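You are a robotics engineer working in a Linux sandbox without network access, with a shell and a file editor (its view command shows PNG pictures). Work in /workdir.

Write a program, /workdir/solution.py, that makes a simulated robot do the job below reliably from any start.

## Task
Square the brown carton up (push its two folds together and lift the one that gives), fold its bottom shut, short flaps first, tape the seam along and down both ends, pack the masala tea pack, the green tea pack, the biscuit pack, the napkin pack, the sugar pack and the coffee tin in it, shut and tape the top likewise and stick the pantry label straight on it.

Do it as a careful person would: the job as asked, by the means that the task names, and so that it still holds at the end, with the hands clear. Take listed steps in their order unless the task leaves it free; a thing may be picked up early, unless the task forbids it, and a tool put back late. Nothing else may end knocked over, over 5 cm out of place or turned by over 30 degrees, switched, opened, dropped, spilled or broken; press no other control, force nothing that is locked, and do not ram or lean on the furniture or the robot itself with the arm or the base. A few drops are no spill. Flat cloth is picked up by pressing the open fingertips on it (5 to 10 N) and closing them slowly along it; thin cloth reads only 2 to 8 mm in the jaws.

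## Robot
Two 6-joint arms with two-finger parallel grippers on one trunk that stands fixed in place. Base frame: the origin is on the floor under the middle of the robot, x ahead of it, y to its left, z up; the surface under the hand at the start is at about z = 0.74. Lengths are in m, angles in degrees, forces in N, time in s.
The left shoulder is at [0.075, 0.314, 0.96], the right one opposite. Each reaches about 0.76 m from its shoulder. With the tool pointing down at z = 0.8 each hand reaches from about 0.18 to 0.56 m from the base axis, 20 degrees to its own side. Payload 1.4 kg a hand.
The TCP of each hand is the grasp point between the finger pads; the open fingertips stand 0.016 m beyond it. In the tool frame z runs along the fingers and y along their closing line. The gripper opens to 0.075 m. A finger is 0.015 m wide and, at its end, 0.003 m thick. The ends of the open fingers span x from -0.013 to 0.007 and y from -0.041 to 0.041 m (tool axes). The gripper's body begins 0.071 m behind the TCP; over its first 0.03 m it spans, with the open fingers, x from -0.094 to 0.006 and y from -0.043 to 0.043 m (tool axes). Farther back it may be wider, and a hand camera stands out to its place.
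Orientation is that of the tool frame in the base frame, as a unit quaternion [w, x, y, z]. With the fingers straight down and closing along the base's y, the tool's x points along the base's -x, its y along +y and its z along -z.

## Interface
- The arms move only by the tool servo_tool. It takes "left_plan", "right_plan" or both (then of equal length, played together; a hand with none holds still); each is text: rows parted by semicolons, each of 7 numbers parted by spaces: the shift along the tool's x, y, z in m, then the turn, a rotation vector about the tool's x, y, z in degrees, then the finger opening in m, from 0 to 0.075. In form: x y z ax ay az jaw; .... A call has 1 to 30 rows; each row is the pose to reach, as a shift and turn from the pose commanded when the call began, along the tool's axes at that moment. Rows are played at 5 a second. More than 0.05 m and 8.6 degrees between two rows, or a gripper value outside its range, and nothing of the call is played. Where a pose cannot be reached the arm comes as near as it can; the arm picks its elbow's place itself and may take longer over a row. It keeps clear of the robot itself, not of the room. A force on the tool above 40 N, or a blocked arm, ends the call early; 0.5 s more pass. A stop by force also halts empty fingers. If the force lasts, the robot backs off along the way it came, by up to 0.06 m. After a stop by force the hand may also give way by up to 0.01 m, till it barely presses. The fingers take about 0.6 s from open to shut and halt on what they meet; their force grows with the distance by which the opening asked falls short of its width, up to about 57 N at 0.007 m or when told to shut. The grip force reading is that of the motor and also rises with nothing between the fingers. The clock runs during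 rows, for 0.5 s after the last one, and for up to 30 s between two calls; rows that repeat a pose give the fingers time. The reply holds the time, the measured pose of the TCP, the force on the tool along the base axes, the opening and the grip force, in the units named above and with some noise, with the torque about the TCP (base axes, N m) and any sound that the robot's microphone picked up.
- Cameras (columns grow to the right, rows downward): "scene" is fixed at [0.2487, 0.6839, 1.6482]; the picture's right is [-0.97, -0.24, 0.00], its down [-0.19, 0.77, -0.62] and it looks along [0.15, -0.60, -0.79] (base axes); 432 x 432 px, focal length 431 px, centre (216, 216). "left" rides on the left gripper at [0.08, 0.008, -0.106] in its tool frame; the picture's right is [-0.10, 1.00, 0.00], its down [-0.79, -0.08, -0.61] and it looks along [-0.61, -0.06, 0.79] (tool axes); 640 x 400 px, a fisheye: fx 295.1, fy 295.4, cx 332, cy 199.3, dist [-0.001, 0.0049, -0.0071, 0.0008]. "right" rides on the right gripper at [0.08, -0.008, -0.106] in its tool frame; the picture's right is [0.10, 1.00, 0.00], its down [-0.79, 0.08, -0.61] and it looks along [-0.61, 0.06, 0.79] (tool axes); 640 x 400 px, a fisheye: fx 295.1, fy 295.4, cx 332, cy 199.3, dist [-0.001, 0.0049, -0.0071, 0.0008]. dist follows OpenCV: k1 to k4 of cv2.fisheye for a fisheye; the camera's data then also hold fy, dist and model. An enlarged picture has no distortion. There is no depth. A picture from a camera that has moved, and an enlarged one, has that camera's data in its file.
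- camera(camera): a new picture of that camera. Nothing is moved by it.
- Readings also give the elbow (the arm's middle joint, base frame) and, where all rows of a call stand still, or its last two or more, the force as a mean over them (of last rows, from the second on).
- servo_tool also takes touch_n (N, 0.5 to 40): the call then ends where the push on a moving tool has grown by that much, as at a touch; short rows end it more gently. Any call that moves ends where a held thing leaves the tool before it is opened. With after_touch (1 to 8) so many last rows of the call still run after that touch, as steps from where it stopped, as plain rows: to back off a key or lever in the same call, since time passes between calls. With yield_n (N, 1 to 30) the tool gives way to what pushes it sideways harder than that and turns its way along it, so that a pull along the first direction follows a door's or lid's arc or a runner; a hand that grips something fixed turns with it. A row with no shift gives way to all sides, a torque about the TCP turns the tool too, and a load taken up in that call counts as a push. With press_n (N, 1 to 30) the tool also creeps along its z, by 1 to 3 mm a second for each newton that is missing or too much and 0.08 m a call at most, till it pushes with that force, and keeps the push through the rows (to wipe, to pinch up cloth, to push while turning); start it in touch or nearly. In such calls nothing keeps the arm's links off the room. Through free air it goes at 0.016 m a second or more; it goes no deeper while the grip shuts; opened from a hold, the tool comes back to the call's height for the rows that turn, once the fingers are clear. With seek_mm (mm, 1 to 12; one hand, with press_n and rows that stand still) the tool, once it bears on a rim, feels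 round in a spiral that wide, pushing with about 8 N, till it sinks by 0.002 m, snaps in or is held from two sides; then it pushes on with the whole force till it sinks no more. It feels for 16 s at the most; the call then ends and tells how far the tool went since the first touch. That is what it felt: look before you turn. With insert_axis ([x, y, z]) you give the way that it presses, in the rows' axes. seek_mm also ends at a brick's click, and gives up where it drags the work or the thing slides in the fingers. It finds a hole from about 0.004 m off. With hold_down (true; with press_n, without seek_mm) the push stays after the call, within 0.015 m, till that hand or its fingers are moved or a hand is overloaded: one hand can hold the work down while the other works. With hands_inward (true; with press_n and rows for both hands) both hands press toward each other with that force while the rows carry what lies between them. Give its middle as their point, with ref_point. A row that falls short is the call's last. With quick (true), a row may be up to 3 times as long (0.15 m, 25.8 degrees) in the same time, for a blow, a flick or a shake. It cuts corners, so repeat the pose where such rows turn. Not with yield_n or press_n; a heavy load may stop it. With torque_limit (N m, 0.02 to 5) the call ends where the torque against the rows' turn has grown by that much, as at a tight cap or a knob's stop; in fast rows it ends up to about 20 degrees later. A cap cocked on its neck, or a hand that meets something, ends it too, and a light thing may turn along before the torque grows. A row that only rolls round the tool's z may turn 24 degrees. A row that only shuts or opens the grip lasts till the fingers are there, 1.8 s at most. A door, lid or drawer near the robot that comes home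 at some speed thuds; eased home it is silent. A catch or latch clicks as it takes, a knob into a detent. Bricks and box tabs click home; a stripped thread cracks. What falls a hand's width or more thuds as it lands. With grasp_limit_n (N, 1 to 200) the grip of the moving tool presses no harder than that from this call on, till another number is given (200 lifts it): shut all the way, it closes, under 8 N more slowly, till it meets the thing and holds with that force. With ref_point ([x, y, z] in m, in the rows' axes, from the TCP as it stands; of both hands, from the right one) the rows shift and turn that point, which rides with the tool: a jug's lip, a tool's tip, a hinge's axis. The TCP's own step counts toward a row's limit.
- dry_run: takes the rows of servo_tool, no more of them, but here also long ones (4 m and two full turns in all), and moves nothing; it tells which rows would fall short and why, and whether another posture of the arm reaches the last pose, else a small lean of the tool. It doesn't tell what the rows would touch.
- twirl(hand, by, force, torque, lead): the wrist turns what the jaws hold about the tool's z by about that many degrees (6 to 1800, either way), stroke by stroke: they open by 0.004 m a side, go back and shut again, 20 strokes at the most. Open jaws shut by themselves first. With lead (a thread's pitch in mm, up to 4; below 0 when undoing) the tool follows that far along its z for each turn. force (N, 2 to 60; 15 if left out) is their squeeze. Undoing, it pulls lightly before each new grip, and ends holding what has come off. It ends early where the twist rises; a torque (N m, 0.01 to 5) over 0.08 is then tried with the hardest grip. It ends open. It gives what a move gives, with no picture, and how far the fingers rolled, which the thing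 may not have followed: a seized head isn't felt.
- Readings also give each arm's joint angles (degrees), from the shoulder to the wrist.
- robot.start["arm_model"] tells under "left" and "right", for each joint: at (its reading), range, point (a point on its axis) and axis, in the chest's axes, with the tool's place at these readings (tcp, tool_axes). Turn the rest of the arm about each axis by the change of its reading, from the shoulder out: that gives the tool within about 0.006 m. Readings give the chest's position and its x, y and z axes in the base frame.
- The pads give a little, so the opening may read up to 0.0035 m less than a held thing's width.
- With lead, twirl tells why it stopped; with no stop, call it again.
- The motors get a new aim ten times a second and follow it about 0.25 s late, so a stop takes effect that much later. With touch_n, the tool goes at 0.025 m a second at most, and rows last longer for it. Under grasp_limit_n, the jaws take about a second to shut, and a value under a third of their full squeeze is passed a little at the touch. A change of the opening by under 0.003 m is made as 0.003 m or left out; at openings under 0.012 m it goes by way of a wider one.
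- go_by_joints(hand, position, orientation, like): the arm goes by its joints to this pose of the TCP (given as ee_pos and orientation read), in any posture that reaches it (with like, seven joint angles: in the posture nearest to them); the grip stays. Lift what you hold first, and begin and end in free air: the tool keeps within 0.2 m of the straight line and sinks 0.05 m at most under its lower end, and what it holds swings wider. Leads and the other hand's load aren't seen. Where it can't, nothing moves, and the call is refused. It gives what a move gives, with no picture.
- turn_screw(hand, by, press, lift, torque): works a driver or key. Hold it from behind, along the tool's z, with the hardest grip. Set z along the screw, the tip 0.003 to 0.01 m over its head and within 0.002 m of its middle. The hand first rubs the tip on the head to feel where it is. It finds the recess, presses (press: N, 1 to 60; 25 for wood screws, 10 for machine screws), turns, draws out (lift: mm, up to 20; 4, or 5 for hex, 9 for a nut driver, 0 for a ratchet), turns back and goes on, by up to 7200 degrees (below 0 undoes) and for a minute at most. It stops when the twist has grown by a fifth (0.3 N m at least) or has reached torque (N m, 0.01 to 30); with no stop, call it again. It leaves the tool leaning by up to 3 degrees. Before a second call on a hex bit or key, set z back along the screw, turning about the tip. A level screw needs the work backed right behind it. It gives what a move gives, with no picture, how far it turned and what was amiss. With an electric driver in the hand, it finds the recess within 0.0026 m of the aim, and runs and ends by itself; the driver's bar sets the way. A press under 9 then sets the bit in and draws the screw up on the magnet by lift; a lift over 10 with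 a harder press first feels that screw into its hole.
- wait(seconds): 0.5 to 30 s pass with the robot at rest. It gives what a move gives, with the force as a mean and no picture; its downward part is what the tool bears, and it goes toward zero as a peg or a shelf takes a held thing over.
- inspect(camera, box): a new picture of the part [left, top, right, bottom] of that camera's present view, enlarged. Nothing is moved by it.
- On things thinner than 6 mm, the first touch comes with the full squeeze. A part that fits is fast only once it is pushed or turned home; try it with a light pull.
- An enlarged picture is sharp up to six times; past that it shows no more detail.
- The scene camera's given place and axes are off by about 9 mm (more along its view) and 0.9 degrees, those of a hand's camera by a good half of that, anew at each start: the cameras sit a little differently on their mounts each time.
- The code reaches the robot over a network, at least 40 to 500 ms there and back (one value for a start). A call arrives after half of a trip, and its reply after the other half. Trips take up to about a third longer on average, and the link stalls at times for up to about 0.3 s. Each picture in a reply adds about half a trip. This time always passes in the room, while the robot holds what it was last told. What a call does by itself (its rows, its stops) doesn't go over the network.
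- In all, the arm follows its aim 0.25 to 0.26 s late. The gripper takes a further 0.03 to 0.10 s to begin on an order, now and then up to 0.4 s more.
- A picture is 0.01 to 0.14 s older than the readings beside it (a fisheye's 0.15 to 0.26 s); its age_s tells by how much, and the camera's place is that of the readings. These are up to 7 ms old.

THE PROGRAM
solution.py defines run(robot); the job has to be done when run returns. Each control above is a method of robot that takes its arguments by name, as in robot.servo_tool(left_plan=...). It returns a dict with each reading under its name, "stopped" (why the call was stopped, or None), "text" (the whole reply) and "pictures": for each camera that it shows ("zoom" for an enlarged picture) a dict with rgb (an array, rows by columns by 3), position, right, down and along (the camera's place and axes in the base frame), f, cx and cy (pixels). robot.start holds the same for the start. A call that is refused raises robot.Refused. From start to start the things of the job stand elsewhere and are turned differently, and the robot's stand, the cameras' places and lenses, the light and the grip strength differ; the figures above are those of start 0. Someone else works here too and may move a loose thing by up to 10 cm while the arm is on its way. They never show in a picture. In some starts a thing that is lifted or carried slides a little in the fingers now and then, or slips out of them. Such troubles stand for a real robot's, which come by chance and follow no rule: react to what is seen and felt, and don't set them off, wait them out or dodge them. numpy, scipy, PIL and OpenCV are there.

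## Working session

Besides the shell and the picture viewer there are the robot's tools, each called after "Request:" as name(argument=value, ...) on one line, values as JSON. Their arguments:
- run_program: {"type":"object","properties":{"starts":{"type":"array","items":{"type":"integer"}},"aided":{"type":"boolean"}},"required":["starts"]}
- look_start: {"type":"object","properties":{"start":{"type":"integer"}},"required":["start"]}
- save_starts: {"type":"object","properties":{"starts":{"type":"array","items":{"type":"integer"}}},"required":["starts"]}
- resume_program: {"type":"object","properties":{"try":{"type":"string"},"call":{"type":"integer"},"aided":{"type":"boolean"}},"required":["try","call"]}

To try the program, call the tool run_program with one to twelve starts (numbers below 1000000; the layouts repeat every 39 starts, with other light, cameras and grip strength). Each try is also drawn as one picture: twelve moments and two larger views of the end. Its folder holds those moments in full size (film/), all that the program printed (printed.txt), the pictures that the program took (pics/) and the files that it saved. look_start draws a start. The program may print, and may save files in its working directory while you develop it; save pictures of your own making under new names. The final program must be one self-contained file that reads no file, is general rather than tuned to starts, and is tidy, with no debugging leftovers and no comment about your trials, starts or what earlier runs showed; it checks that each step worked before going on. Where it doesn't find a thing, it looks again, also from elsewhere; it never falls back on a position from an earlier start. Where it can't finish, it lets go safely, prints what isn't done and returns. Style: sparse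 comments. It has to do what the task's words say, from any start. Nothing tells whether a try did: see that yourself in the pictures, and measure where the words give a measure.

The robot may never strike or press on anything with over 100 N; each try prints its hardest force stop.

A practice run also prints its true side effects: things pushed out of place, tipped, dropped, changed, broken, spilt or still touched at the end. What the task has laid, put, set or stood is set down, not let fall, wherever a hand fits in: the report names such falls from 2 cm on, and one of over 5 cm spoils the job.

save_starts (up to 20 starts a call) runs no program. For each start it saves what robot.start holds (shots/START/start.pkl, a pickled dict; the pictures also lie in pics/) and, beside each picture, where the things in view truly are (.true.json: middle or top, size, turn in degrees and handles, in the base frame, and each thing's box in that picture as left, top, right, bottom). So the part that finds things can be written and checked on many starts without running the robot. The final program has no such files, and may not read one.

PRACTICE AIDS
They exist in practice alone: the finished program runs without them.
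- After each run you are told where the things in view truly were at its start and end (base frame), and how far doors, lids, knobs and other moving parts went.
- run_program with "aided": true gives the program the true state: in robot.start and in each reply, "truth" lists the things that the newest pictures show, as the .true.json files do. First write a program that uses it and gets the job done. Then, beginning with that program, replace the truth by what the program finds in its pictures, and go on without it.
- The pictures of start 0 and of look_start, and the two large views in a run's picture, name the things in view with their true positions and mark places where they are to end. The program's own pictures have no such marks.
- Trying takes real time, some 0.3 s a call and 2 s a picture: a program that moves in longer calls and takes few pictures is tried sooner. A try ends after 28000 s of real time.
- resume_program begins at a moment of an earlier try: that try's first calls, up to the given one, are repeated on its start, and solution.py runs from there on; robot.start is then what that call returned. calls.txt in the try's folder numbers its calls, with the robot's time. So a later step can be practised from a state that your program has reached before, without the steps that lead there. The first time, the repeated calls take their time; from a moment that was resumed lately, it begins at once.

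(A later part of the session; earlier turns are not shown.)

```bash
cd /workdir
cat src/g_goods.py
```

```text
SOFT = 11
BERTH = (FRAME[1][0], FRAME[1][1] + 0.02)
TILTS = (0, 10, -10, 20, -20, 30, -30, 40)
AT_END = ((30, -0.021), (35, -0.016), (26, -0.024))
PACKING = {'masala tea pack': AT_END, 'green tea pack': AT_END, 'biscuit pack': AT_END,
           'napkin pack': ((-1, 0.026), (-4, 0.02)), 'sugar pack': ((-1, 0.011), (-4, 0.005)), TIN: ((-2, 0), (1, 0.004))}


def twins(name, pose):
    """The poses in which a good looks the same."""
    return [pose @ Pose(0 * Z, rot(Z, a)) for a in range(0, 360, 30 if name == TIN else 180)]


def grip_on(name, tilt, offset=0.0, lean=0):
    """The hand's pose in a good's frame."""
    height, R = GOODS[name][1][2], rot(X, lean) @ leaned(0, tilt)
    return Pose(vec(offset, 0, height / 2 - min(0.021, height - 0.01)) - R @ TIP, R)


def opening(name, slack):
    return min(OPEN, GOODS[name][1][1] + 2 * slack)


def hold_at(rig, hand, name, pose, grip, boxes):
    """The hand's pose with this grip on a good that stands at this pose, or None if it doesn't fit there or has missed twice."""
    for twin in twins(name, pose):
        at = twin @ grip
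        if all(rig.clearance(hand, at.shifted(up * Z), boxes + [BERTH], opening(name, 0.008)) > 0.007 for up in (0.06, 0)):
            if sum(np.linalg.norm(at.p - miss.p) < 0.025 and angle(at.R, miss.R) < 15 for miss in rig.misses[hand]) < 2:
                return at
    return None


def ways_to_take(rig, hand, name, pose, boxes, leans=(0, 12, -12)):
    for lean, tilt in itertools.product(leans, TILTS):
        if hold_at(rig, hand, name, pose, grip_on(name, tilt, 0, lean), boxes):
            yield tilt, 0.0, lean


def look_down(rig, hand, at, tilt, boxes):
    """A pose over this tilted one from which the camera sees a good's top."""
    poses = (Pose(at.p + 0.08 * Z, at.R @ rot(Y, max(tilt - less, 0))) for less in (5, 15, 25))
    return next((p for p in poses if rig.clearance(hand, p, boxes, OPEN) > 0.02), at.shifted(0.06 * Z))


def see_good(rig, scene, name, hand):
    """Looks at a good from where the hand is. True if it is about where it was thought to be."""
    old, sight = scene.goods[name], Sight(rig, [rig.look(hand)])
    others = [(pose, GOODS[n][1] / 2) for n, pose in scene.goods.items() if n != name]
    pose, quality = find_good(sight, name, others, old, hidden=scene.carton.outline() if scene.carton else [])
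    (found, views), scene.found = scene.found or (None, []), None
    just_found = found is old
    if just_found and name != TIN:  # from afar, a good on its end may pass for a lying one
        (_, lying), (upright, better) = (find_good(Sight(rig, views + sight.views), name, others, old, on_end) for on_end in (False, True))
        if better > max(lying + 0.06, 0.8) and topple(rig, scene, name, upright):
            find_again(rig, scene, name)
            return False
    if quality < 0.65:  # it is gone, or it lies in the hand's shadow
        if not just_found:
            find_again(rig, scene, name)
        return just_found
    scene.goods[name] = Pose(pose.p, old.R if name == TIN else pose.R)
    return np.linalg.norm(pose.p - old.p) < 0.025 and (name == TIN or abs(wrap(yaw_of(pose) - yaw_of(old), 180)) < 25)


def topple(rig, scene, name, pose):
    """Pushes over a good that has come to stand on its end. False if there is no room for that."""
    size, boxes = np.roll(GOODS[name][1], -1), scene.boxes(name)
    top, itself = pose.p + size[2] / 2 * Z, [(pose, size / 2)]
    for choosy, turn, hand in itertools.product((True, False), (90, -90, 0, 180), HANDS):
        way = rot(Z, turn) @ pose.R[:, 0]
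        fallen = flat((*(pose.p + 0.075 * way)[:2], yaw_of(pose) + turn), TABLE + size[1] / 2)
        room = gap(np.c_[fallen.p + np.outer((-0.03, 0, 0.025), way), np.full(3, 0.02)], boxes)
        if room > 0 and scene.inland(fallen.p) > 0.02 and (not choosy or handy(rig, name, fallen, boxes)):
            points = [top - 0.048 * way - 0.028 * Z, top - 0.022 * way - 0.022 * Z, top + 0.035 * way + 0.002 * Z]
            R = fingertip_on(rig, hand, points, boxes)
            if R is not None and rig.clearance(hand, against(points[0], Z, R), itself) > 0.006:
                rest(rig, scene, HANDS[hand == 'left'])
                rig.travel(hand, against(points[0] + 0.04 * Z, Z, R), boxes + itself, jaw=0.0)
                rig.move(**{hand: against(points[0], Z, R)}, speed=0.08)
                rig.move(**{hand: [against(p, Z, R) for p in (*points[1:], points[2] + 0.04 * Z)]}, speed=0.2)
                return True
    return False


def look_for(rig, scene, name):
    """Searches the table for a good, sees that it lies flat and notes where it is. False if it isn't there."""
    for postures in ((1, 2, 4, 6), (0, 3, 5, 6)) * 2:
        sight = look_round(rig, scene, postures)
        pose, quality = find_good(sight, name, scene.boxes(name, 'carton'), hidden=scene.carton.outline() if scene.carton else [])
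        upright, better = find_good(sight, name, scene.boxes(name, 'carton'), on_end=name != TIN); print('look_for',name,quality,better)
        if better > max(quality + 0.02, 0.6) and topple(rig, scene, name, upright):
            continue
        if quality > 0.55:
            scene.goods[name] = pose.shifted(SHEET_TOP * Z * scene.on_sheet(pose.p))
            scene.found = scene.goods[name], sight.views
            return True
    return False


def find_again(rig, scene, name):
    if not look_for(rig, scene, name):
        raise Failed(f'the {name} was lost')


def undisturbed(rig, scene):
    """Looks whether the loose things still stand where they did, and notes where not."""
    sight, same = look_round(rig, scene), True
    for name, old in scene.goods.items():
        pose, quality = find_good(sight, name, scene.boxes(name), old)
        if quality > 0.7 and np.linalg.norm(pose.p - old.p) > 0.015:
            scene.goods[name], same = pose, False
    pose, quality = find_gun(sight, scene.boxes('gun'))
    if quality > 0.6 and np.linalg.norm(pose.p - scene.gun.p) > 0.02:
        scene.gun = pose
    return same


def pick(rig, scene, name, hand, way):
    """Takes a good and lifts it a little. Returns the grip, or None if the good has moved or was missed."""
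    boxes, size = scene.boxes(name), GOODS[name][1]
    at = hold_at(rig, hand, name, scene.goods[name], grip_on(name, *way), boxes)
    rest(rig, scene, HANDS[hand == 'left'])
    rig.travel(hand, look_down(rig, hand, at, way[0], boxes), scene.boxes(), jaw=OPEN)
    if not see_good(rig, scene, name, hand):
        return None
    seen = min((twin @ grip_on(name, *way) for twin in twins(name, scene.goods[name])), key=lambda p: angle(p.R, at.R))
    options = [seen] + [Pose(seen.p, at.R)] * int(angle(seen.R, at.R) < 10)
    options = [p for p in options if rig.arm[hand].margin(p, p.shifted(0.06 * Z)) >= 3]
    if not options:
        rig.misses[hand].append(at)
        return None
    at = options[0]
    jaw = next((j for j in (opening(name, 0.014), opening(name, 0.011)) if rig.clearance(hand, at, boxes, j) > 0.007), opening(name, 0.008))
    rig.move(**{hand: [at.shifted(0.06 * Z), (at.shifted(0.035 * Z), jaw)]}, speed=0.1)
    trim = rig.settle(hand, at.shifted(0.035 * Z), within=0.003)
    rig.move(**{hand: at.shifted(trim)}, speed=0.06)
    if not rig.ended and rig.pose(hand).p[2] < at.p[2] + 0.009:
        rig.settle(hand, at, within=0.003)
        rig.move(**{hand: [0.0] * 6}, grasp_limit_n=SOFT)
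        if size[2] - 0.007 < rig.width(hand) < size[1] + 0.008:
            grip = (at @ grip_on(name, *way).inv()).inv() @ Pose(rig.pose(hand).p, at.R)
            grip = Pose(grip.p * (1, 0, 1), grip_on(name, way[0]).R) if not way[2] else grip_on(name, *way[:2])
            rig.move(**{hand: rig.cmd[hand].shifted(0.06 * Z)}, speed=0.08)
            if holding(rig, hand, name):
                rig.load[hand] = np.c_[grip.inv() @ (CORNERS * (size / 2 - 0.006)), np.full(8, 0.006)]
                return grip
    rig.misses[hand].append(at)
    rig.move(**{hand: [jaw, jaw, at.shifted(0.07 * Z)]}, speed=0.1)
    return None


def holding(rig, hand, name):
    return rig.width(hand) > GOODS[name][1][2] - 0.01


def let_go(rig, hand, jaw):
    rig.load[hand] = None
    rig.move(**{hand: [jaw] * 4})


def put(rig, scene, name, hand, grip, goal):
    """Carries a good to a pose on the table and sets it down, or else back where it was."""
    boxes = scene.boxes(name)
    for goal in (goal, scene.goods[name]):
        at = hold_at(rig, hand, name, goal, grip, boxes) or max((twin @ grip for twin in twins(name, goal)), key=lambda p: rig.clearance(hand, p, boxes))
        rig.travel(hand, at.shifted(0.06 * Z), boxes, speed=0.15)
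        if holding(rig, hand, name):
            rig.move(**{hand: at.shifted(0.015 * Z)}, speed=0.08)
            rig.move(**{hand: at.shifted(rig.settle(hand, at.shifted(0.015 * Z), within=0.003) - 0.003 * Z)}, speed=0.04)
        if not holding(rig, hand, name):
            let_go(rig, hand, opening(name, 0.008))
            return find_again(rig, scene, name)
        if rig.pose(hand).p[2] < at.p[2] + 0.015:
            let_go(rig, hand, opening(name, 0.008))
            rig.move(**{hand: at.shifted(0.06 * Z)}, speed=0.1)
            scene.goods[name] = goal
            return
        rig.misses[hand] += [at, at]
        rig.move(**{hand: at.shifted(0.07 * Z)}, speed=0.08)
    raise Failed(f'the {name} could not be set down')


def carry(rig, scene, name, hand, way, goal):
    if grip := pick(rig, scene, name, hand, way):
        put(rig, scene, name, hand, grip, goal)


def free_spots(scene, name, zones, spacing):
    """Poses on the table, clear of these zones and with room for the fingers, the nearest first."""
    size, here = GOODS[name][1], scene.goods[name].p
    spaces = [cv2.distanceTransform(free.astype(np.uint8), cv2.DIST_L2, 5) * 0.005 - size[1] / 2 - margin for free, margin in (
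        (outside(scene.boxes(name)), spacing), (outside(zones) & (scene.inland(TABLETOP) > 0.006), 0.004))]
    space, spots = np.minimum(*spaces), []
    for yaw in (0,) if name == TIN else range(0, 180, 30):
        i, j = np.round((size[0] - size[1] + 0.01) / 0.01 * vec(cosd(yaw), sind(yaw))).astype(int)
        free = np.minimum.reduce([np.roll(space, (s * i, s * j), (0, 1)) for s in (-1, 0, 1)])[::2, ::2] > 0
        spots += [flat((*p[:2], yaw), TABLE + size[2] / 2) for p in TABLETOP[::2, ::2][free] if p[1] > 0 and math.hypot(p[0] - 0.06, p[1] - 0.3) < 0.57]
    return sorted(spots, key=lambda s: np.linalg.norm(s.p - here))


def handy(rig, name, pose, boxes):
    return next(ways_to_take(rig, 'left', name, pose, boxes, (0,)), None) is not None


def packing_way(rig, name, pose, boxes):
    """A grip on a good that stands here with which the left hand also fits into the carton."""
    return next(((*way, 0) for way in PACKING[name] if hold_at(rig, 'left', name, pose, grip_on(name, *way), boxes)), None)


def plan_carry(rig, scene, name, spots, hands=HANDS):
    """The hand, its way of gripping and the goal with which a good gets to the first spot that will do."""
    boxes = scene.boxes(name)
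    ways = [(hand, way) for hand in hands for way in itertools.islice(ways_to_take(rig, hand, name, scene.goods[name], boxes), 4)]
    for spot in spots if ways else ():
        for hand, way in ways:
            if hold_at(rig, hand, name, spot, grip_on(name, way[0]), boxes):
                return hand, way, spot
    return None


def plan_unblocking(rig, scene, name, zones):
    """A move that takes a close neighbour of a good farther off."""
    def off(pose):
        return np.linalg.norm(pose.p - scene.goods[name].p)

    for other in sorted((n for n, p in scene.goods.items() if n != name and off(p) < 0.11), key=lambda n: off(scene.goods[n])):
        if plan := plan_carry(rig, scene, other, (s for s in free_spots(scene, other, zones, 0.016) if off(s) > 0.15), ['left']):
            return other, *plan
    return None


def fingertip_on(rig, hand, points, boxes):
    """The hand's axes for pressing its shut fingertips down on all of these points."""
    for tilt, roll in itertools.product((20, 30, 40, 50, 57, 64, 10, -15, -30), (0, 60, -60, 90, -90, 30, -30)):
        R = leaned(heading(rig.arm[hand], points[0]), tilt, roll)
        if all(rig.clearance(hand, against(p, Z, R), boxes, tips=False) > 0.008 for p in (points[0] + 0.035 * Z, points[0], points[-1])):
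            return R
    return None


def pressed_along(rig, hand, path, press, pull):
    """Commands under which the fingertips press down and then pull along a path."""
    way = unit(path[-1].p - path[0].p)
    return [rig.arm[hand].braced(p, [(p @ TIP, press * Z - (k > 0) * pull * way)]) for k, p in enumerate(path)]


def plan_drag(rig, scene, name):
    """The hand, its axes and the goal with which a good is drawn to where it is easier to take."""
    start, boxes, size = scene.goods[name], scene.boxes(name), GOODS[name][1]
    outline = np.c_[CORNERS * (size / 2 - 0.012) * (1, 1, 0), np.full(8, 0.012)]
    outline = np.vstack([outline[::2], outline[::2] * (0, 1, 1, 1)])

    def room(pose):
        return gap(np.c_[pose @ outline[:, :3] - (size[2] / 2 - 0.003) * Z, outline[:, 3]], boxes)

    options = []
    for hand, heading in itertools.product(HANDS, range(0, 360, 15)):
        for far in np.arange(0.015, 0.25, 0.015):
            goal = start.shifted(far * rot(Z, heading) @ X)
            if room(goal) < min(0.008, room(start)) or scene.inland(goal.p) < min(0.05, scene.inland(start.p)):
                break
            reach = np.linalg.norm((goal.p - rig.arm[hand].base)[:2])
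            if far > 0.025:
                options.append((max(reach, 0.47) + 0.15 * far + 0.02 * (hand == 'right') + max(0.03 - room(goal), 0), hand, goal))
    options.sort(key=lambda o: o[0])
    for sure in (True, False):
        for _, hand, goal in options[:150]:
            if not sure or next(ways_to_take(rig, hand, name, goal, boxes), None):
                R = fingertip_on(rig, hand, [p @ (size[2] / 2 * Z) for p in (start, goal)], boxes)
                if R is not None:
                    return hand, R, goal
    return None


def draw_along(rig, hand, point, R, way, press, pull):
    """Presses the shut fingertips on a point and draws it along. Returns how far they went."""
    above, went = against(point + 0.012 * Z - 0.005 * unit(way), Z, R), 0 * Z
    rig.move(**{hand: [0.0, 0.0, above]}, speed=0.08)
    rig.settle(hand, above, within=0.003)
    if rig.touch(hand, -Z, 0.035):
        at = rig.pose(hand)
        rig.move(**{hand: pressed_along(rig, hand, [at.shifted(t * way) for t in np.linspace(0, 1, 6)], press, pull)}, speed=0.05)
        went = (rig.pose(hand).p - at.p) * (1, 1, 0)
    rig.move(**{hand: [rig.pose(hand), (rig.pose(hand).shifted(0.05 * Z), OPEN)]}, speed=0.08)
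    return went


def drag(rig, scene, name, hand, R, goal):
    top = GOODS[name][1][2] / 2 * Z
    rest(rig, scene, HANDS[hand == 'left'])
    rig.travel(hand, against(scene.goods[name].p + top + 0.03 * Z, Z, R), scene.boxes(), jaw=OPEN)
    if see_good(rig, scene, name, hand):
        start = scene.goods[name]
        scene.goods[name] = start.shifted(draw_along(rig, hand, start.p + top, R, goal.p - start.p, 4, 1.5))
        see_good(rig, scene, name, hand)


def in_zones(name, pose, zones):
    return not outside(zones)[~outside([(pose, GOODS[name][1] / 2 - 0.009)])].all()


def parking(rig, scene, name, zones, later, spacings=(0.03, 0.016), sure=False):
    """The free spots from which the left hand can take a good while the boxes in later stand on the table."""
    boxes = scene.boxes(name, 'carton') + later
    return (s for spacing in spacings for s in free_spots(scene, name, zones, spacing) if s.p[1] > 0.21 and not sure or handy(rig, name, s, boxes))


def plan_making_way(rig, scene, name, zones, later):
    """A move of another good that leaves a spot free for this one."""
    def frees(other, spot):
        trial = copy.copy(scene)
        trial.goods = scene.goods | {other: spot}
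        return any(parking(rig, trial, name, zones, later, (0.02,), True))

    for other in sorted(set(scene.goods) - {name}, key=lambda n: GOODS[n][1][0] + GOODS[n][1][1] / 10):
        spots = free_spots(scene, other, zones, 0.016)
        spots = [s for s in spots[::-1 - len(spots) // 60] if s.p[1] > 0.21 or handy(rig, other, s, scene.boxes(other, 'carton') + later)]
        if plan := plan_carry(rig, scene, other, (s for s in spots if frees(other, s)), ['left']):
            return other, *plan
    return None


def plan_clearing(rig, scene, name, zones, later):
    """The next move that brings a good nearer to a free spot: what is carried, the hand, its way of gripping and the goal."""
    plan = plan_carry(rig, scene, name, parking(rig, scene, name, zones, later), ['left'])
    if not plan and not any(parking(rig, scene, name, zones, later, sure=True)):
        if move := plan_making_way(rig, scene, name, zones, later):
            return move
        plan = plan_carry(rig, scene, name, parking(rig, scene, name, zones, later, (0.005,), True), ['left'])
    if not plan and scene.goods[name].p[1] < 0.05 and not any(scene.on_sheet(p.p) for p in scene.goods.values()):
        z = TABLE + SHEET_TOP + GOODS[name][1][2] / 2
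        spots = [flat((x, y, yaw), z) for x in (0.32, 0.35, 0.38, 0.29, 0.41, 0.44) for y in (0, -0.04) for yaw in (90, 60, 120, 0, 30, 150)]
        plan = plan_carry(rig, scene, name, (s for s in spots if scene.on_sheet(s.p, 0.05) and handy(rig, name, s, scene.boxes(name))), ['right'])
    return plan and (name, *plan)


def clear(rig, scene, zones, later, urgent=None):
    """Moves the goods out of the zones, to where they can be taken while the boxes in later stand on the table."""
    for _ in range(24):
        if urgent:
            todo = [n for n, p in scene.goods.items() if in_zones(n, p, urgent)]
        else:
            todo = [n for n, p in scene.goods.items()
                    if in_zones(n, p, zones) or p.p[1] < 0.2 and not handy(rig, n, p, scene.boxes(n, 'carton') + later)]
        if not todo:
            return
        todo.sort(key=lambda n: (not scene.on_sheet(scene.goods[n].p), -scene.goods[n].p[1]))
        if move := next(filter(None, (plan_clearing(rig, scene, name, zones, later) for name in todo)), None):
            carry(rig, scene, *move)
        else:
            name, plan = next(((n, plan) for n in todo if (plan := plan_drag(rig, scene, n))), (None, None))
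            if plan is None:
                break
            drag(rig, scene, name, *plan)
    raise Failed('no room could be made for the carton')
```

View /workdir/runs/128_start466/film.png

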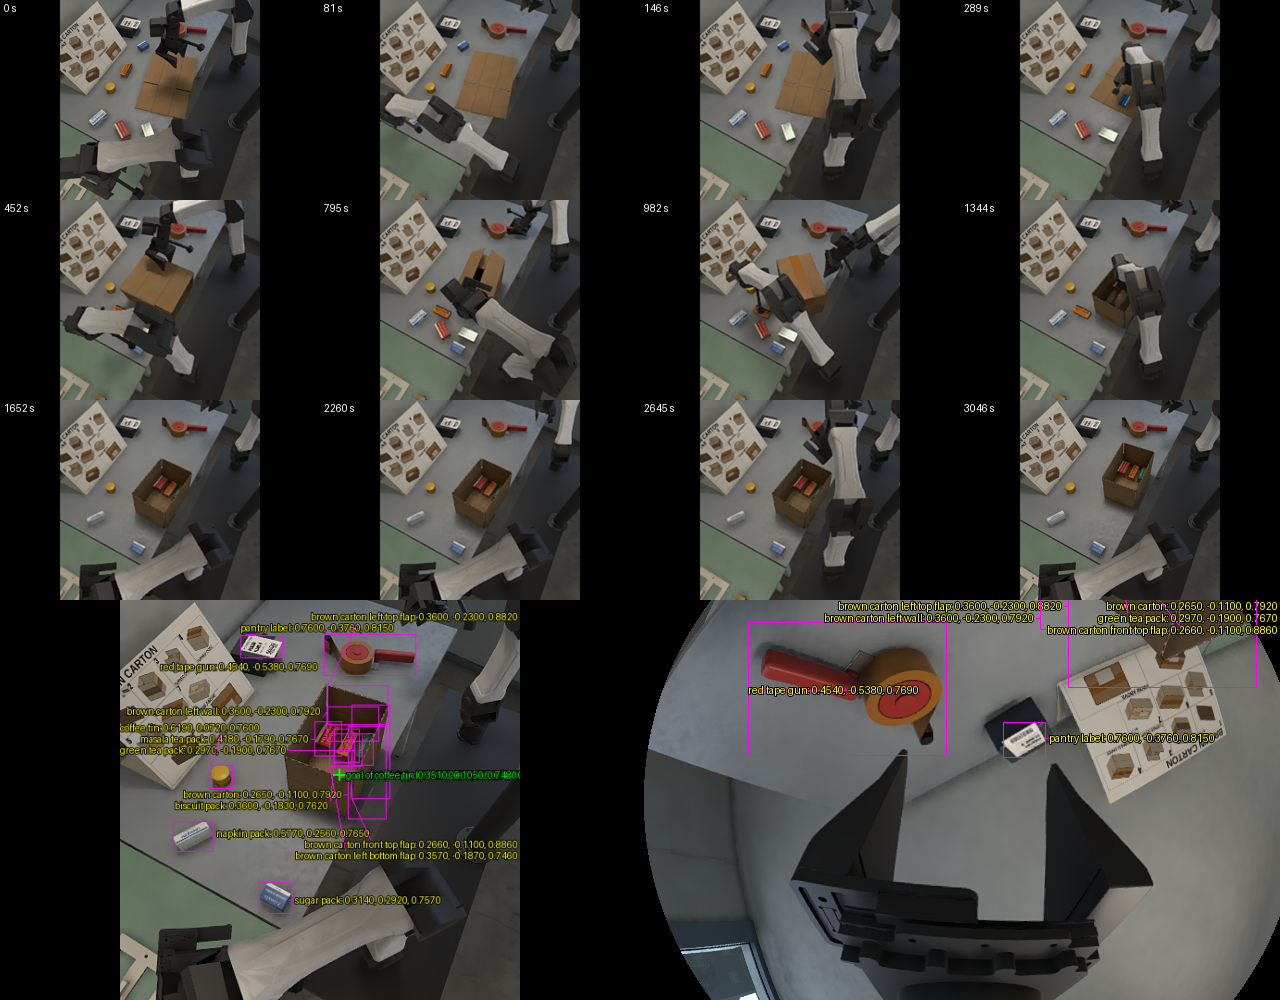

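```bash
cd /workdir; awk '$2>1380 && $2<1800' runs/128_start466/calls.txt | awk '{printf "%s:%s:%s ", $1,$2,$NF}' | fold -w 200; echo; cat src/l_pack.py
```

```text
637:1383.3:servo_tool 638:1384.1:servo_tool 639:1388.0:servo_tool 640:1388.1:camera 641:1389.9:servo_tool 642:1391.1:servo_tool 643:1391.9:servo_tool 644:1394.9:servo_tool 645:1396.3:servo_tool 646:14
01.2:servo_tool 647:1402.4:servo_tool 648:1403.6:servo_tool 649:1405.2:servo_tool 650:1406.6:servo_tool 651:1411.1:servo_tool 652:1415.3:servo_tool 653:1415.4:camera 654:1416.7:servo_tool 655:1417.9:s
ervo_tool 656:1421.7:servo_tool 657:1423.2:servo_tool 658:1429.7:servo_tool 659:1435.9:servo_tool 660:1437.5:servo_tool 661:1438.3:servo_tool 662:1439.2:servo_tool 663:1440.2:servo_tool 664:1441.2:ser
vo_tool 665:1442.2:servo_tool 666:1443.4:servo_tool 667:1445.0:servo_tool 668:1447.2:servo_tool 669:1450.7:servo_tool 670:1455.2:servo_tool 671:1455.3:camera 672:1455.5:camera 673:1460.1:servo_tool 67
4:1464.6:servo_tool 675:1464.7:camera 676:1465.9:servo_tool 677:1466.7:servo_tool 678:1466.8:camera 679:1468.1:servo_tool 680:1469.1:servo_tool 681:1469.9:servo_tool 682:1471.1:servo_tool 683:1472.1:s
ervo_tool 684:1472.9:servo_tool 685:1473.7:servo_tool 686:1479.0:servo_tool 687:1480.4:servo_tool 688:1481.6:servo_tool 689:1482.8:servo_tool 690:1483.6:servo_tool 691:1484.4:servo_tool 692:1485.6:ser
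vo_tool 693:1487.4:servo_tool 694:1488.8:servo_tool 695:1490.1:servo_tool 696:1490.2:camera 697:1496.6:servo_tool 698:1497.4:servo_tool 699:1501.7:servo_tool 700:1501.8:camera 701:1503.4:servo_tool 70
2:1503.6:camera 703:1506.4:servo_tool 704:1506.5:camera 705:1509.2:servo_tool 706:1509.3:camera 707:1513.7:servo_tool 708:1513.8:camera 709:1515.4:servo_tool 710:1515.7:camera 711:1518.6:servo_tool 71
2:1518.7:camera 713:1521.4:servo_tool 714:1521.6:camera 715:1527.4:servo_tool 716:1527.5:camera 717:1532.8:servo_tool 718:1532.9:camera 719:1535.6:servo_tool 720:1535.7:camera 721:1539.8:servo_tool 72
2:1539.9:camera 723:1545.3:servo_tool 724:1545.4:camera 725:1548.3:servo_tool 726:1548.4:camera 727:1552.8:servo_tool 728:1552.9:camera 729:1556.1:servo_tool 730:1556.9:servo_tool 731:1557.7:servo_too
l 732:1558.5:servo_tool 733:1559.3:servo_tool 734:1560.1:servo_tool 735:1560.9:servo_tool 736:1561.8:servo_tool 737:1562.6:servo_tool 738:1563.4:servo_tool 739:1565.0:servo_tool 740:1565.1:camera 741:
1568.5:servo_tool 742:1569.3:servo_tool 743:1573.5:servo_tool 744:1573.6:camera 745:1575.3:servo_tool 746:1575.4:camera 747:1578.3:servo_tool 748:1578.5:camera 749:1581.1:servo_tool 750:1581.2:camera 
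751:1585.5:servo_tool 752:1585.6:camera 753:1587.4:servo_tool 754:1588.2:servo_tool 755:1588.3:camera 756:1591.2:servo_tool 757:1591.3:camera 758:1594.0:servo_tool 759:1594.1:camera 760:1599.7:servo_t
ool 761:1599.8:camera 762:1605.1:servo_tool 763:1605.2:camera 764:1607.8:servo_tool 765:1608.0:camera 766:1612.1:servo_tool 767:1612.2:camera 768:1617.6:servo_tool 769:1617.7:camera 770:1620.3:servo_t
ool 771:1620.5:camera 772:1624.5:servo_tool 773:1624.6:camera 774:1627.9:servo_tool 775:1628.7:servo_tool 776:1629.5:servo_tool 777:1630.3:servo_tool 778:1631.1:servo_tool 779:1631.9:servo_tool 780:16
32.7:servo_tool 781:1633.5:servo_tool 782:1634.4:servo_tool 783:1636.0:servo_tool 784:1636.1:camera 785:1639.6:servo_tool 786:1643.8:servo_tool 787:1643.9:camera 788:1645.6:servo_tool 789:1645.7:camer
a 790:1648.5:servo_tool 791:1648.7:camera 792:1651.5:servo_tool 793:1651.7:camera 794:1656.0:servo_tool 795:1656.1:camera 796:1658.0:servo_tool 797:1658.0:camera 798:1660.9:servo_tool 799:1661.0:camer
a 800:1663.7:servo_tool 801:1663.8:camera 802:1669.4:servo_tool 803:1669.5:camera 804:1674.8:servo_tool 805:1674.9:camera 806:1677.6:servo_tool 807:1677.7:camera 808:1681.8:servo_tool 809:1681.9:camer
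a 810:1687.2:servo_tool 811:1687.3:camera 812:1690.0:servo_tool 813:1690.1:camera 814:1695.0:servo_tool 815:1695.2:camera 816:1698.3:servo_tool 817:1699.1:servo_tool 818:1699.9:servo_tool 819:1700.7:s
ervo_tool 820:1701.5:servo_tool 821:1702.3:servo_tool 822:1703.1:servo_tool 823:1703.9:servo_tool 824:1704.8:servo_tool 825:1706.4:servo_tool 826:1706.5:camera 827:1710.3:servo_tool 828:1714.5:servo_t
ool 829:1714.7:camera 830:1716.3:servo_tool 831:1716.5:camera 832:1719.3:servo_tool 833:1719.4:camera 834:1722.1:servo_tool 835:1722.2:camera 836:1726.5:servo_tool 837:1726.6:camera 838:1728.3:servo_t
ool 839:1728.5:camera 840:1731.3:servo_tool 841:1731.4:camera 842:1734.2:servo_tool 843:1734.3:camera 844:1739.6:servo_tool 845:1739.7:camera 846:1745.0:servo_tool 847:1745.1:camera 848:1747.8:servo_t
ool 849:1747.9:camera 850:1752.0:servo_tool 851:1752.1:camera 852:1757.4:servo_tool 853:1757.5:camera 854:1760.2:servo_tool 855:1760.3:camera 856:1764.5:servo_tool 857:1764.6:camera 858:1767.7:servo_t
ool 859:1768.5:servo_tool 860:1769.3:servo_tool 861:1770.1:servo_tool 862:1770.9:servo_tool 863:1771.7:servo_tool 864:1772.5:servo_tool 865:1773.3:servo_tool 866:1774.1:servo_tool 867:1775.7:servo_too
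l 868:1775.8:camera 869:1779.2:servo_tool 870:1783.5:servo_tool 871:1783.6:camera 872:1785.4:servo_tool 873:1785.5:camera 874:1788.3:servo_tool 875:1788.5:camera 876:1791.2:servo_tool 877:1791.3:camer
a 878:1795.5:servo_tool 879:1795.7:camera 880:1797.3:servo_tool 881:1797.4:camera 


FLOOR, INSIDE = 0.008, 0.085
# Two rows of three; the first two of a row are pushed to the long walls. Each is let down at x, y and slid to the right.
SLOTS = {'masala tea pack': (0.022, -0.074, 0.011), 'green tea pack': (-0.022, -0.074, 0.011), 'biscuit pack': (0, -0.074, 0.011),
         'napkin pack': (0.022, 0.034, 0), 'sugar pack': (-0.022, 0.019, 0), TIN: (-0.003, 0.012, 0)}


def in_carton(carton, x, y, height):
    """A frame over the carton's floor, leaning so that the wrist of a hand on it stays clear of the flaps."""
    lean = 260 * (x + 0.018 * (y > 0))
    return carton.pose @ Pose(vec(x, y, FLOOR + height - carton.depth), rot(Z, -90) @ rot(X, lean))


def lower_into(rig, over, at, dodges):
    """Goes down from one pose to the other, a little aside if something is met. Returns the trim that got it there."""
    trim = rig.settle('left', over)
    for dodge in dodges:
        for t in (0.42, 0.7, 1):
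            rig.move(left=over.toward(at, t).shifted(trim + dodge), speed=0.05)
            if rig.ended or rig.pose('left').p[2] > over.toward(at, t).p[2] + 0.009:
                break
        else:
            rp(rig,f'low {(rig.pose("left").p-at.p).round(3)}')
            return trim + dodge
        snap(rig); rp(rig,f'BLOCKED {t} {(rig.pose("left").p-over.toward(at,t).p).round(3)}')
        rig.move(left=[over.shifted(trim + dodge), over.shifted(trim)], speed=0.08)
    return None


def entry_of(carton, pose):
    """The same pose, raised to where the fingers are between the standing flaps."""
    return Pose([*pose.p[:2], carton.pose.p[2] + 0.05], pose.R)


def push_aside(rig, scene, name):
    """The shut fingertips go down beside a good and push it to its wall. True if they got there."""
    x, y, _ = SLOTS[name]
    (_, width, height), s, across = GOODS[name][1], math.copysign(1, x), scene.carton.pose.R[:, 0]
    y, R = (-0.08, leaned(9 * s, 40)) if y < 0 else (0.008, leaned(0, -1))

    def fingers(x, above):
        return in_carton(scene.carton, s * x, y, height + above) @ Pose(0 * Z, R) @ Pose(-TIP)

    over, end, done = fingers(-0.02, 0.016), fingers(INSIDE - width + 0.003, -0.015), False
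    if rig.cmd['left'].p[2] > scene.carton.pose.p[2] + 0.03:
        rig.travel('left', entry_of(scene.carton, fingers(0, 0)), scene.boxes(), jaw=0.0)
    rig.move(left=[0.0] * 3)
    if rig.width('left') > 0.01:
        rig.move(left=[0.06] * 3 + [entry_of(scene.carton, fingers(0, 0))], speed=0.08)
        return False
    rig.move(left=[over, over], speed=0.08)
    trim = lower_into(rig, over, fingers(-0.02, -0.015), [k * across for k in (0, -0.006 * s, 0.006 * s)])
    if trim is not None:
        rig.move(left=end.shifted(trim), speed=0.04); rp(rig,f'pushed {(rig.pose("left").p-end.p).round(3)} {good_in(rig,scene,name)}')
        done = s * (end.p - rig.pose('left').p) @ across < 0.014
        rig.move(left=fingers(0.015, -0.012).shifted(trim), speed=0.08)
    rig.move(left=[fingers(0, 0.016), entry_of(scene.carton, fingers(0, 0))], speed=0.08)
    return done


def stow(rig, scene, name, grip):
    """Takes a good down the middle of the carton and sets it in its slot. False if it is still outside."""
    x, y, slide = SLOTS[name]
    (across, along, _), (_, width, height) = scene.carton.pose.R.T, GOODS[name][1]
    slot = in_carton(scene.carton, x, y, height / 2 + 0.002)
    at = slot.shifted(abs(slot.R[2, 1]) * width / 2 * Z) @ grip
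    over, entry = at.shifted(0.046 * Z), entry_of(scene.carton, in_carton(scene.carton, 0, y + 0.004 * (y < 0), 0) @ grip)
    rig.travel('left', entry, scene.boxes(name), speed=0.12, spin=30)
    if holding(rig, 'left', name):
        rig.move(left=[over.shifted(0.012 * Z - 0.2 * x * across), over], speed=0.08)
        trim = lower_into(rig, over, at, [0 * Z, 0.008 * along, 0.008 * across, -0.008 * across, -0.008 * along, 0.016 * along])
        if trim is not None and holding(rig, 'left', name):
            rig.move(left=[at.shifted(trim - slide * along + up * Z) for up in (0.002, -0.002)], speed=0.04); rp(rig,f'set {(rig.pose("left").p-at.p).round(3)} {good_in(rig,scene,name)}')
            let_go(rig, 'left', opening(name, 0.004))
            rig.move(left=[over.shifted(-slide / 2 * along)] + [entry] * (abs(x) < 0.01), speed=0.08)
            return True
        rig.move(left=[over, entry], speed=0.08)
    if holding(rig, 'left', name):
        put(rig, scene, name, 'left', grip, scene.goods[name])
        return False
    let_go(rig, 'left', OPEN)
    return not look_for(rig, scene, name)


def restage(rig, scene, name):
    """Moves a good to where the left hand can take it in the way that its slot asks for. The carton makes way if it must."""
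    def suits(spot, spare=0.0):
        boxes = scene.boxes(name, 'carton') + [(pose, half + spare / 2) for pose, half in walls]
        return packing_way(rig, name, spot, boxes) and packing_way(rig, name, spot.shifted(spare * unit((spot.p - rig.arm['left'].base) * (1, 1, 0))), [])

    zones, walls, aside = [(scene.carton.pose, vec(0.11, 0.15, 0))], scene.carton.boxes(), False
    for tries in range(8):
        if suits(scene.goods[name]):
            return
        spots = (s for spare, spacing in ((0.025, 0.03), (0.025, 0.016), (0, 0.016)) for s in free_spots(scene, name, zones, spacing) if suits(s, spare))
        if plan := plan_carry(rig, scene, name, spots, ['left']):
            carry(rig, scene, name, *plan)
        elif tries % 2 and (move := plan_unblocking(rig, scene, name, zones)):
            carry(rig, scene, *move)
        elif plan := plan_drag(rig, scene, name):
            drag(rig, scene, name, *plan)
        elif not aside:
            bring(rig, scene, scene.stowage @ flat((0.02, -0.11, 0), 0), near=0.03, askew=8)
            aside = True
        elif tries % 2:
            find_again(rig, scene, name)
    raise Failed(f'the {name} is out of reach')


def pack_good(rig, scene, name):
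    for _ in range(8):
        bring(rig, scene, scene.stowage @ flat((0, 0.005, -3), 0), near=0.02, askew=5)
        way = packing_way(rig, name, scene.goods[name], scene.boxes(name))
        if way is None:
            restage(rig, scene, name)
        elif grip := pick(rig, scene, name, 'left', way):
            if stow(rig, scene, name, grip):
                return
            see_carton(rig, scene)
    raise Failed(f'the {name} could not be packed')


def pack(rig, scene):
    for name in [name for name in SLOTS if name in scene.goods]:
        pack_good(rig, scene, name)
        del scene.goods[name]
        for _ in range(3):
            placed = abs(SLOTS[name][0]) < 0.01 or push_aside(rig, scene, name)
            see_carton(rig, scene)
            if placed:
                break
```

```bash
cd /workdir; cat src/f_scene.py; grep -n "^GOODS" -A10 src/*.py
```

```text
def find_placard(points):
    """A box round the leaning board at the back, from the points seen on it."""
    points = points[(points[:, 2] > 0.79) & (points[:, 2] < 1.02) & (points[:, 0] > 0.5) & (points[:, 0] < 1.0) & (np.abs(points[:, 1] - 0.05) < 0.42)]
    if len(points) < 20:
        return []
    terms = np.c_[np.ones(len(points)), points[:, 1:] - (0, TABLE)]
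    plane = least_squares(lambda c: (terms @ c - points[:, 0]) / 0.003, (np.median(points[:, 0]) - 0.06, 0, 0.4), loss='cauchy').x
    on = points[np.abs(terms @ plane - points[:, 0]) < 0.008]
    y = np.percentile(on[:, 1], (2, 98)).mean()
    foot = Pose([plane[0] + plane[1] * y, y, TABLE], frame(vec(plane[2], 0, 1), y=vec(plane[1], 1, 0)))
    return [box_of(foot, block((0, -0.225, 0), (0.1, 0.225, 0.3)))]


class Scene:
    """Where the things on the table are."""

    def __init__(self, rig, views, points):
        sight = Sight(rig, views)
        self.fixed, self.goods, self.carton, self.creased = find_placard(points), {}, None, []
        self.sheet, self.label, self.found, self.sight = None, None, None, sight
        self.gun, self.gun_home, self.holster, self.grip = None, None, None, None
        self.sheet = self.sure('carton', find_sheet(sight))
        self.gun = self.sure('tape gun', find_gun(sight, self.boxes()))
        self.label = self.sure('label', find_label(sight))
        self.fixed.append(box_of(self.label, FEEDER))
        for name in GOODS:
            self.goods[name] = self.sure(name, find_good(sight, name, self.boxes()))
        corners = np.vstack([pose @ (CORNERS * half) for pose, half in self.boxes()[len(self.fixed):]])
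        self.low, self.high = corners[:, :2].min(0), corners[:, :2].max(0)
        bare = sight.plan(TABLE, lambda p: p.table)[30:90].mean(0) > 0.5
        self.high[1] = max(y for y, ok in zip(TABLETOP[0, :, 1], bare) if y < self.high[1] + (0.16 if ok else 0.0))
        self.low[0] = max(self.low[0], 0.19, find_edge(sight) + 0.012)

    @staticmethod
    def sure(name, found):
        if found[1] < 0.5:
            raise Failed(f'the {name} was not found')
        return found[0]

    def boxes(self, *but):
        boxes = list(self.fixed) + [(pose, GOODS[name][1] / 2) for name, pose in self.goods.items() if name not in but]
        if self.sheet is not None and 'carton' not in but:
            boxes.append(box_of(self.sheet, SHEET[0]))
        if self.carton is not None and 'carton' not in but:
            boxes += self.carton.boxes()
        if self.gun is not None and 'gun' not in but:
            boxes += [box_of(self.gun, part) for part in GUN + [GUN_HEAD]]
        if self.label is not None and 'label' not in but:
            boxes.append(box_of(self.label, LABEL))
        return boxes

    def on_sheet(self, point, margin=0.0):
        return self.sheet is not None and gap(np.r_[point[:2], TABLE, 0][None], [(box_of(self.sheet, SHEET[0])[0], vec(0.1355, 0.2115, 1))]) < -margin

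    def inland(self, points):
        """How far points lie within the part of the table that is known to bear things."""
        return np.minimum(points[..., :2] - self.low, self.high - points[..., :2]).min(-1)


def heading(arm, point):
    return math.degrees(math.atan2(point[1] - arm.base[1], point[0] - arm.base[0]))


def cramped_first(rig, scene, hands):
    return sorted(hands, key=lambda hand: min(rig.arm[hand].margin(rig.cmd[hand]), 20) + 1000 * min(rig.room(hand, rig.joints(hand), scene.boxes()), 0.03))


def rest(rig, scene, *hands):
    for hand in cramped_first(rig, scene, hands or HANDS):
        if np.linalg.norm(rig.cmd[hand].p - sided(hand, *SURVEY[-1]).p) > 0.01:
            rig.travel(hand, sided(hand, *SURVEY[-1]), scene.boxes(), jaw=OPEN if rig.load[hand] is None else None)


def meet(rig, scene, goals, jaw=0.0):
    """Both hands go to their poses, the first after the second has made way."""
    first, second = goals
    arm = rig.arm[first]
    if gap_between(arm.balls(arm.solve(goals[first])[0], rig.shape(first, OPEN)), rig.balls[second]) < 0.03:
        rest(rig, scene, second)
    for hand, goal in goals.items():
        rig.travel(hand, goal, scene.boxes(), jaw=jaw)


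def vantage(rig, hand, points, boxes, normal=None):
    """A free pose from which the hand's camera has these points in view, and faces their normal if one is given."""
    arm, mount, lens, s = rig.arm[hand], rig.mount[hand], rig.lens[hand], 1 if hand == 'left' else -1
    here, options = arm.solve(rig.cmd[hand])[0], []
    for swerve, tilt, roll, far in itertools.product((0, -15, 15, -30, -45), (25, 40, 55, 70), range(-60, 61, 30), (0.3, 0.36, 0.42, 0.48)):
        aim = leaned(heading(arm, points.mean(0)) + s * swerve, tilt, s * roll)
        pose = Pose(points.mean(0) - far * aim[:, 2] - aim @ rot(Y, 22) @ mount.p, aim @ rot(Y, 22))
        q, reach = arm.solve(pose)
        if reach > 8:
            seen = lens.sample(lens.pose @ (pose @ mount).inv() @ points[None], lens.free.astype(np.float32)).mean()
            seen += 0 if normal is None else min(-aim[:, 2] @ normal, 0.7)
            options.append((seen - 0.5 * far - abs(swerve) / 300 - np.abs(q - here).max() / 1500, q, pose))
    options.sort(key=lambda o: -o[0])
    return next((pose for _, q, pose in options if rig.room(hand, q, boxes, rig.shape(hand, OPEN)) > 0.03), sided(hand, *SURVEY[1]))


def overview(rig, scene, parts, hands=HANDS):
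    """Each hand takes a picture of these shapes from its own side."""
    points = np.vstack(parts)
    for hand in cramped_first(rig, scene, hands):
        rig.travel(hand, vantage(rig, hand, points, scene.boxes()), scene.boxes(), jaw=OPEN)
    return Sight(rig, [rig.look(hand) for hand in hands])


def see_carton(rig, scene, *others, **free):
    """Finds the carton about where it should be, or else in one of these other states."""
    for wider in (False, True):
        scene.sight = look_round(rig, scene) if wider else overview(rig, scene, scene.carton.outline())
        carton, quality = max((find_carton(scene.sight, guess, **free) for guess in (scene.carton, *others)), key=lambda f: f[1])
        if quality > 0.7:
            scene.carton = carton
            return carton
    raise Failed('the carton does not stand as it should')


def see_sheet(rig, scene):
    pose, quality = find_sheet(overview(rig, scene, [scene.sheet @ SHEET[0]]), scene.sheet)
    if quality < 0.7:
        pose, quality = find_sheet(look_round(rig, scene))
    if quality < 0.7:
        raise Failed('the flat carton was lost')
    scene.sheet = pose
    return pose


def look_round(rig, scene, postures=(1, 2, 4, 6), hands=HANDS):
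    """New pictures of the whole table."""
    views = []
    rest(rig, scene)
    for hand in hands:
        for pose in (sided(hand, *SURVEY[k]) for k in postures):
            if rig.clearance(hand, pose, scene.boxes(), OPEN) > 0.02:
                rig.travel(hand, pose, scene.boxes(), jaw=OPEN)
                views.append(rig.look(hand))
    return Sight(rig, views)


def reaching(rig, hand, point, tilts=(0, 10, 20, 30, 40, 50), roll=0):
    """The most upright pose with the TCP at this point that is well within reach."""
    poses = [Pose(point, leaned(heading(rig.arm[hand], point), tilt, roll)) for tilt in tilts]
    return next((p for p in poses if rig.arm[hand].margin(p, p.shifted(0.06 * Z)) > 8), None)


def feel_table(rig, scene):
    """Each hand touches the bare table at three places far apart."""
    touches, views, boxes = [], [], scene.boxes()
    for hand in HANDS:
        spots = [reaching(rig, hand, p + (TABLE + 0.016) * Z, (0, 10, 20)) for p in TABLETOP[::4, ::4][outside(boxes, 0.032)[::4, ::4]]
                 if scene.inland(p) > 0.015 and p[0] > 0.24]
        spots = [p for p in spots if p and rig.room(hand, rig.arm[hand].solve(p.shifted(0.03 * Z))[0], boxes, hand_shape(0.0)) > 0.022][::2]
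        if len(spots) < 3:
            continue
        for spot in max(itertools.combinations(spots[::1 + len(spots) // 40], 3), key=lambda c: abs(cross(c[1].p - c[0].p, c[2].p - c[0].p)[2])):
            rig.travel(hand, spot.shifted(0.05 * Z), boxes, jaw=0.0)
            views.append(rig.look(hand))
            rig.move(**{hand: spot.shifted(0.016 * Z)}, speed=0.08)
            if rig.touch(hand, -Z, 0.045):
                touches.append((hand, rig.reading(hand)))
            rig.move(**{hand: spot.shifted(0.06 * Z)})
        rest(rig, scene, hand)
    return touches, views


def take_stock(rig):
    """Checks the arms against what they see and feel, and finds the things."""
    for last in (False, True):
        views = survey(rig)
        points = calibrate(rig, views)
        rig.grey = {h: table_colour([v for v in views if v.hand == h]) for h in HANDS}
        rig.lens = {v.hand: v for v in views}
        try:
            touches, more = feel_table(rig, Scene(rig, views, points))
            return Scene(rig, views, calibrate(rig, views + more, touches))
        except Failed:
            if last:
                raise
src/d_vision.py:191:GOODS = {'masala tea pack': ('red', vec(0.085, 0.046, 0.040)), 'green tea pack': ('green', vec(0.085, 0.046, 0.040)),
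src/d_vision.py-192-         'biscuit pack': ('orange', vec(0.090, 0.040, 0.030)), TIN: ('yellow', vec(0.050, 0.050, 0.041)),
src/d_vision.py-193-         'sugar pack': ('blue', vec(0.062, 0.042, 0.034)), 'napkin pack': ('blue', vec(0.088, 0.050, 0.026))}
src/d_vision.py-194-LABEL_HEIGHT, ROLLER = 0.815, vec(0.1045, -0.058, 0)
src/d_vision.py-195-GUN = [drum(0.053, -0.024, 0.024), block((-0.19, -0.039, -0.015), (-0.062, -0.015, 0.015))]
src/d_vision.py-196-GUN_HEAD = block((0.04, -0.072, -0.029), (0.118, 0, 0.027))
src/d_vision.py-197-GUN_PLATE = np.array([(*p, -0.027) for p in ((-0.076, -0.042), (-0.076, 0.017), (0.026, 0.019), (0.104, -0.047), (0.098, -0.059))])
src/d_vision.py-198-GUN_TAPE = [GUN[0], drum(0.012, -0.024, 0.024, ROLLER), np.array([(*p, z) for p in ((0.047, 0.025), (0.094, -0.064)) for z in (-0.024, 0.024)])]
src/d_vision.py-199-# The gun rests on its side plate, on its face, on roll and handle, or on roller and handle.
src/d_vision.py-200-GUN_RESTS = [np.eye(3), rot(X, 180), rot(Y, -20.7) @ rot(X, -90), rot(Y, -6) @ rot(X, 90)]
src/d_vision.py-201-SHEET_TOP = 0.011
```

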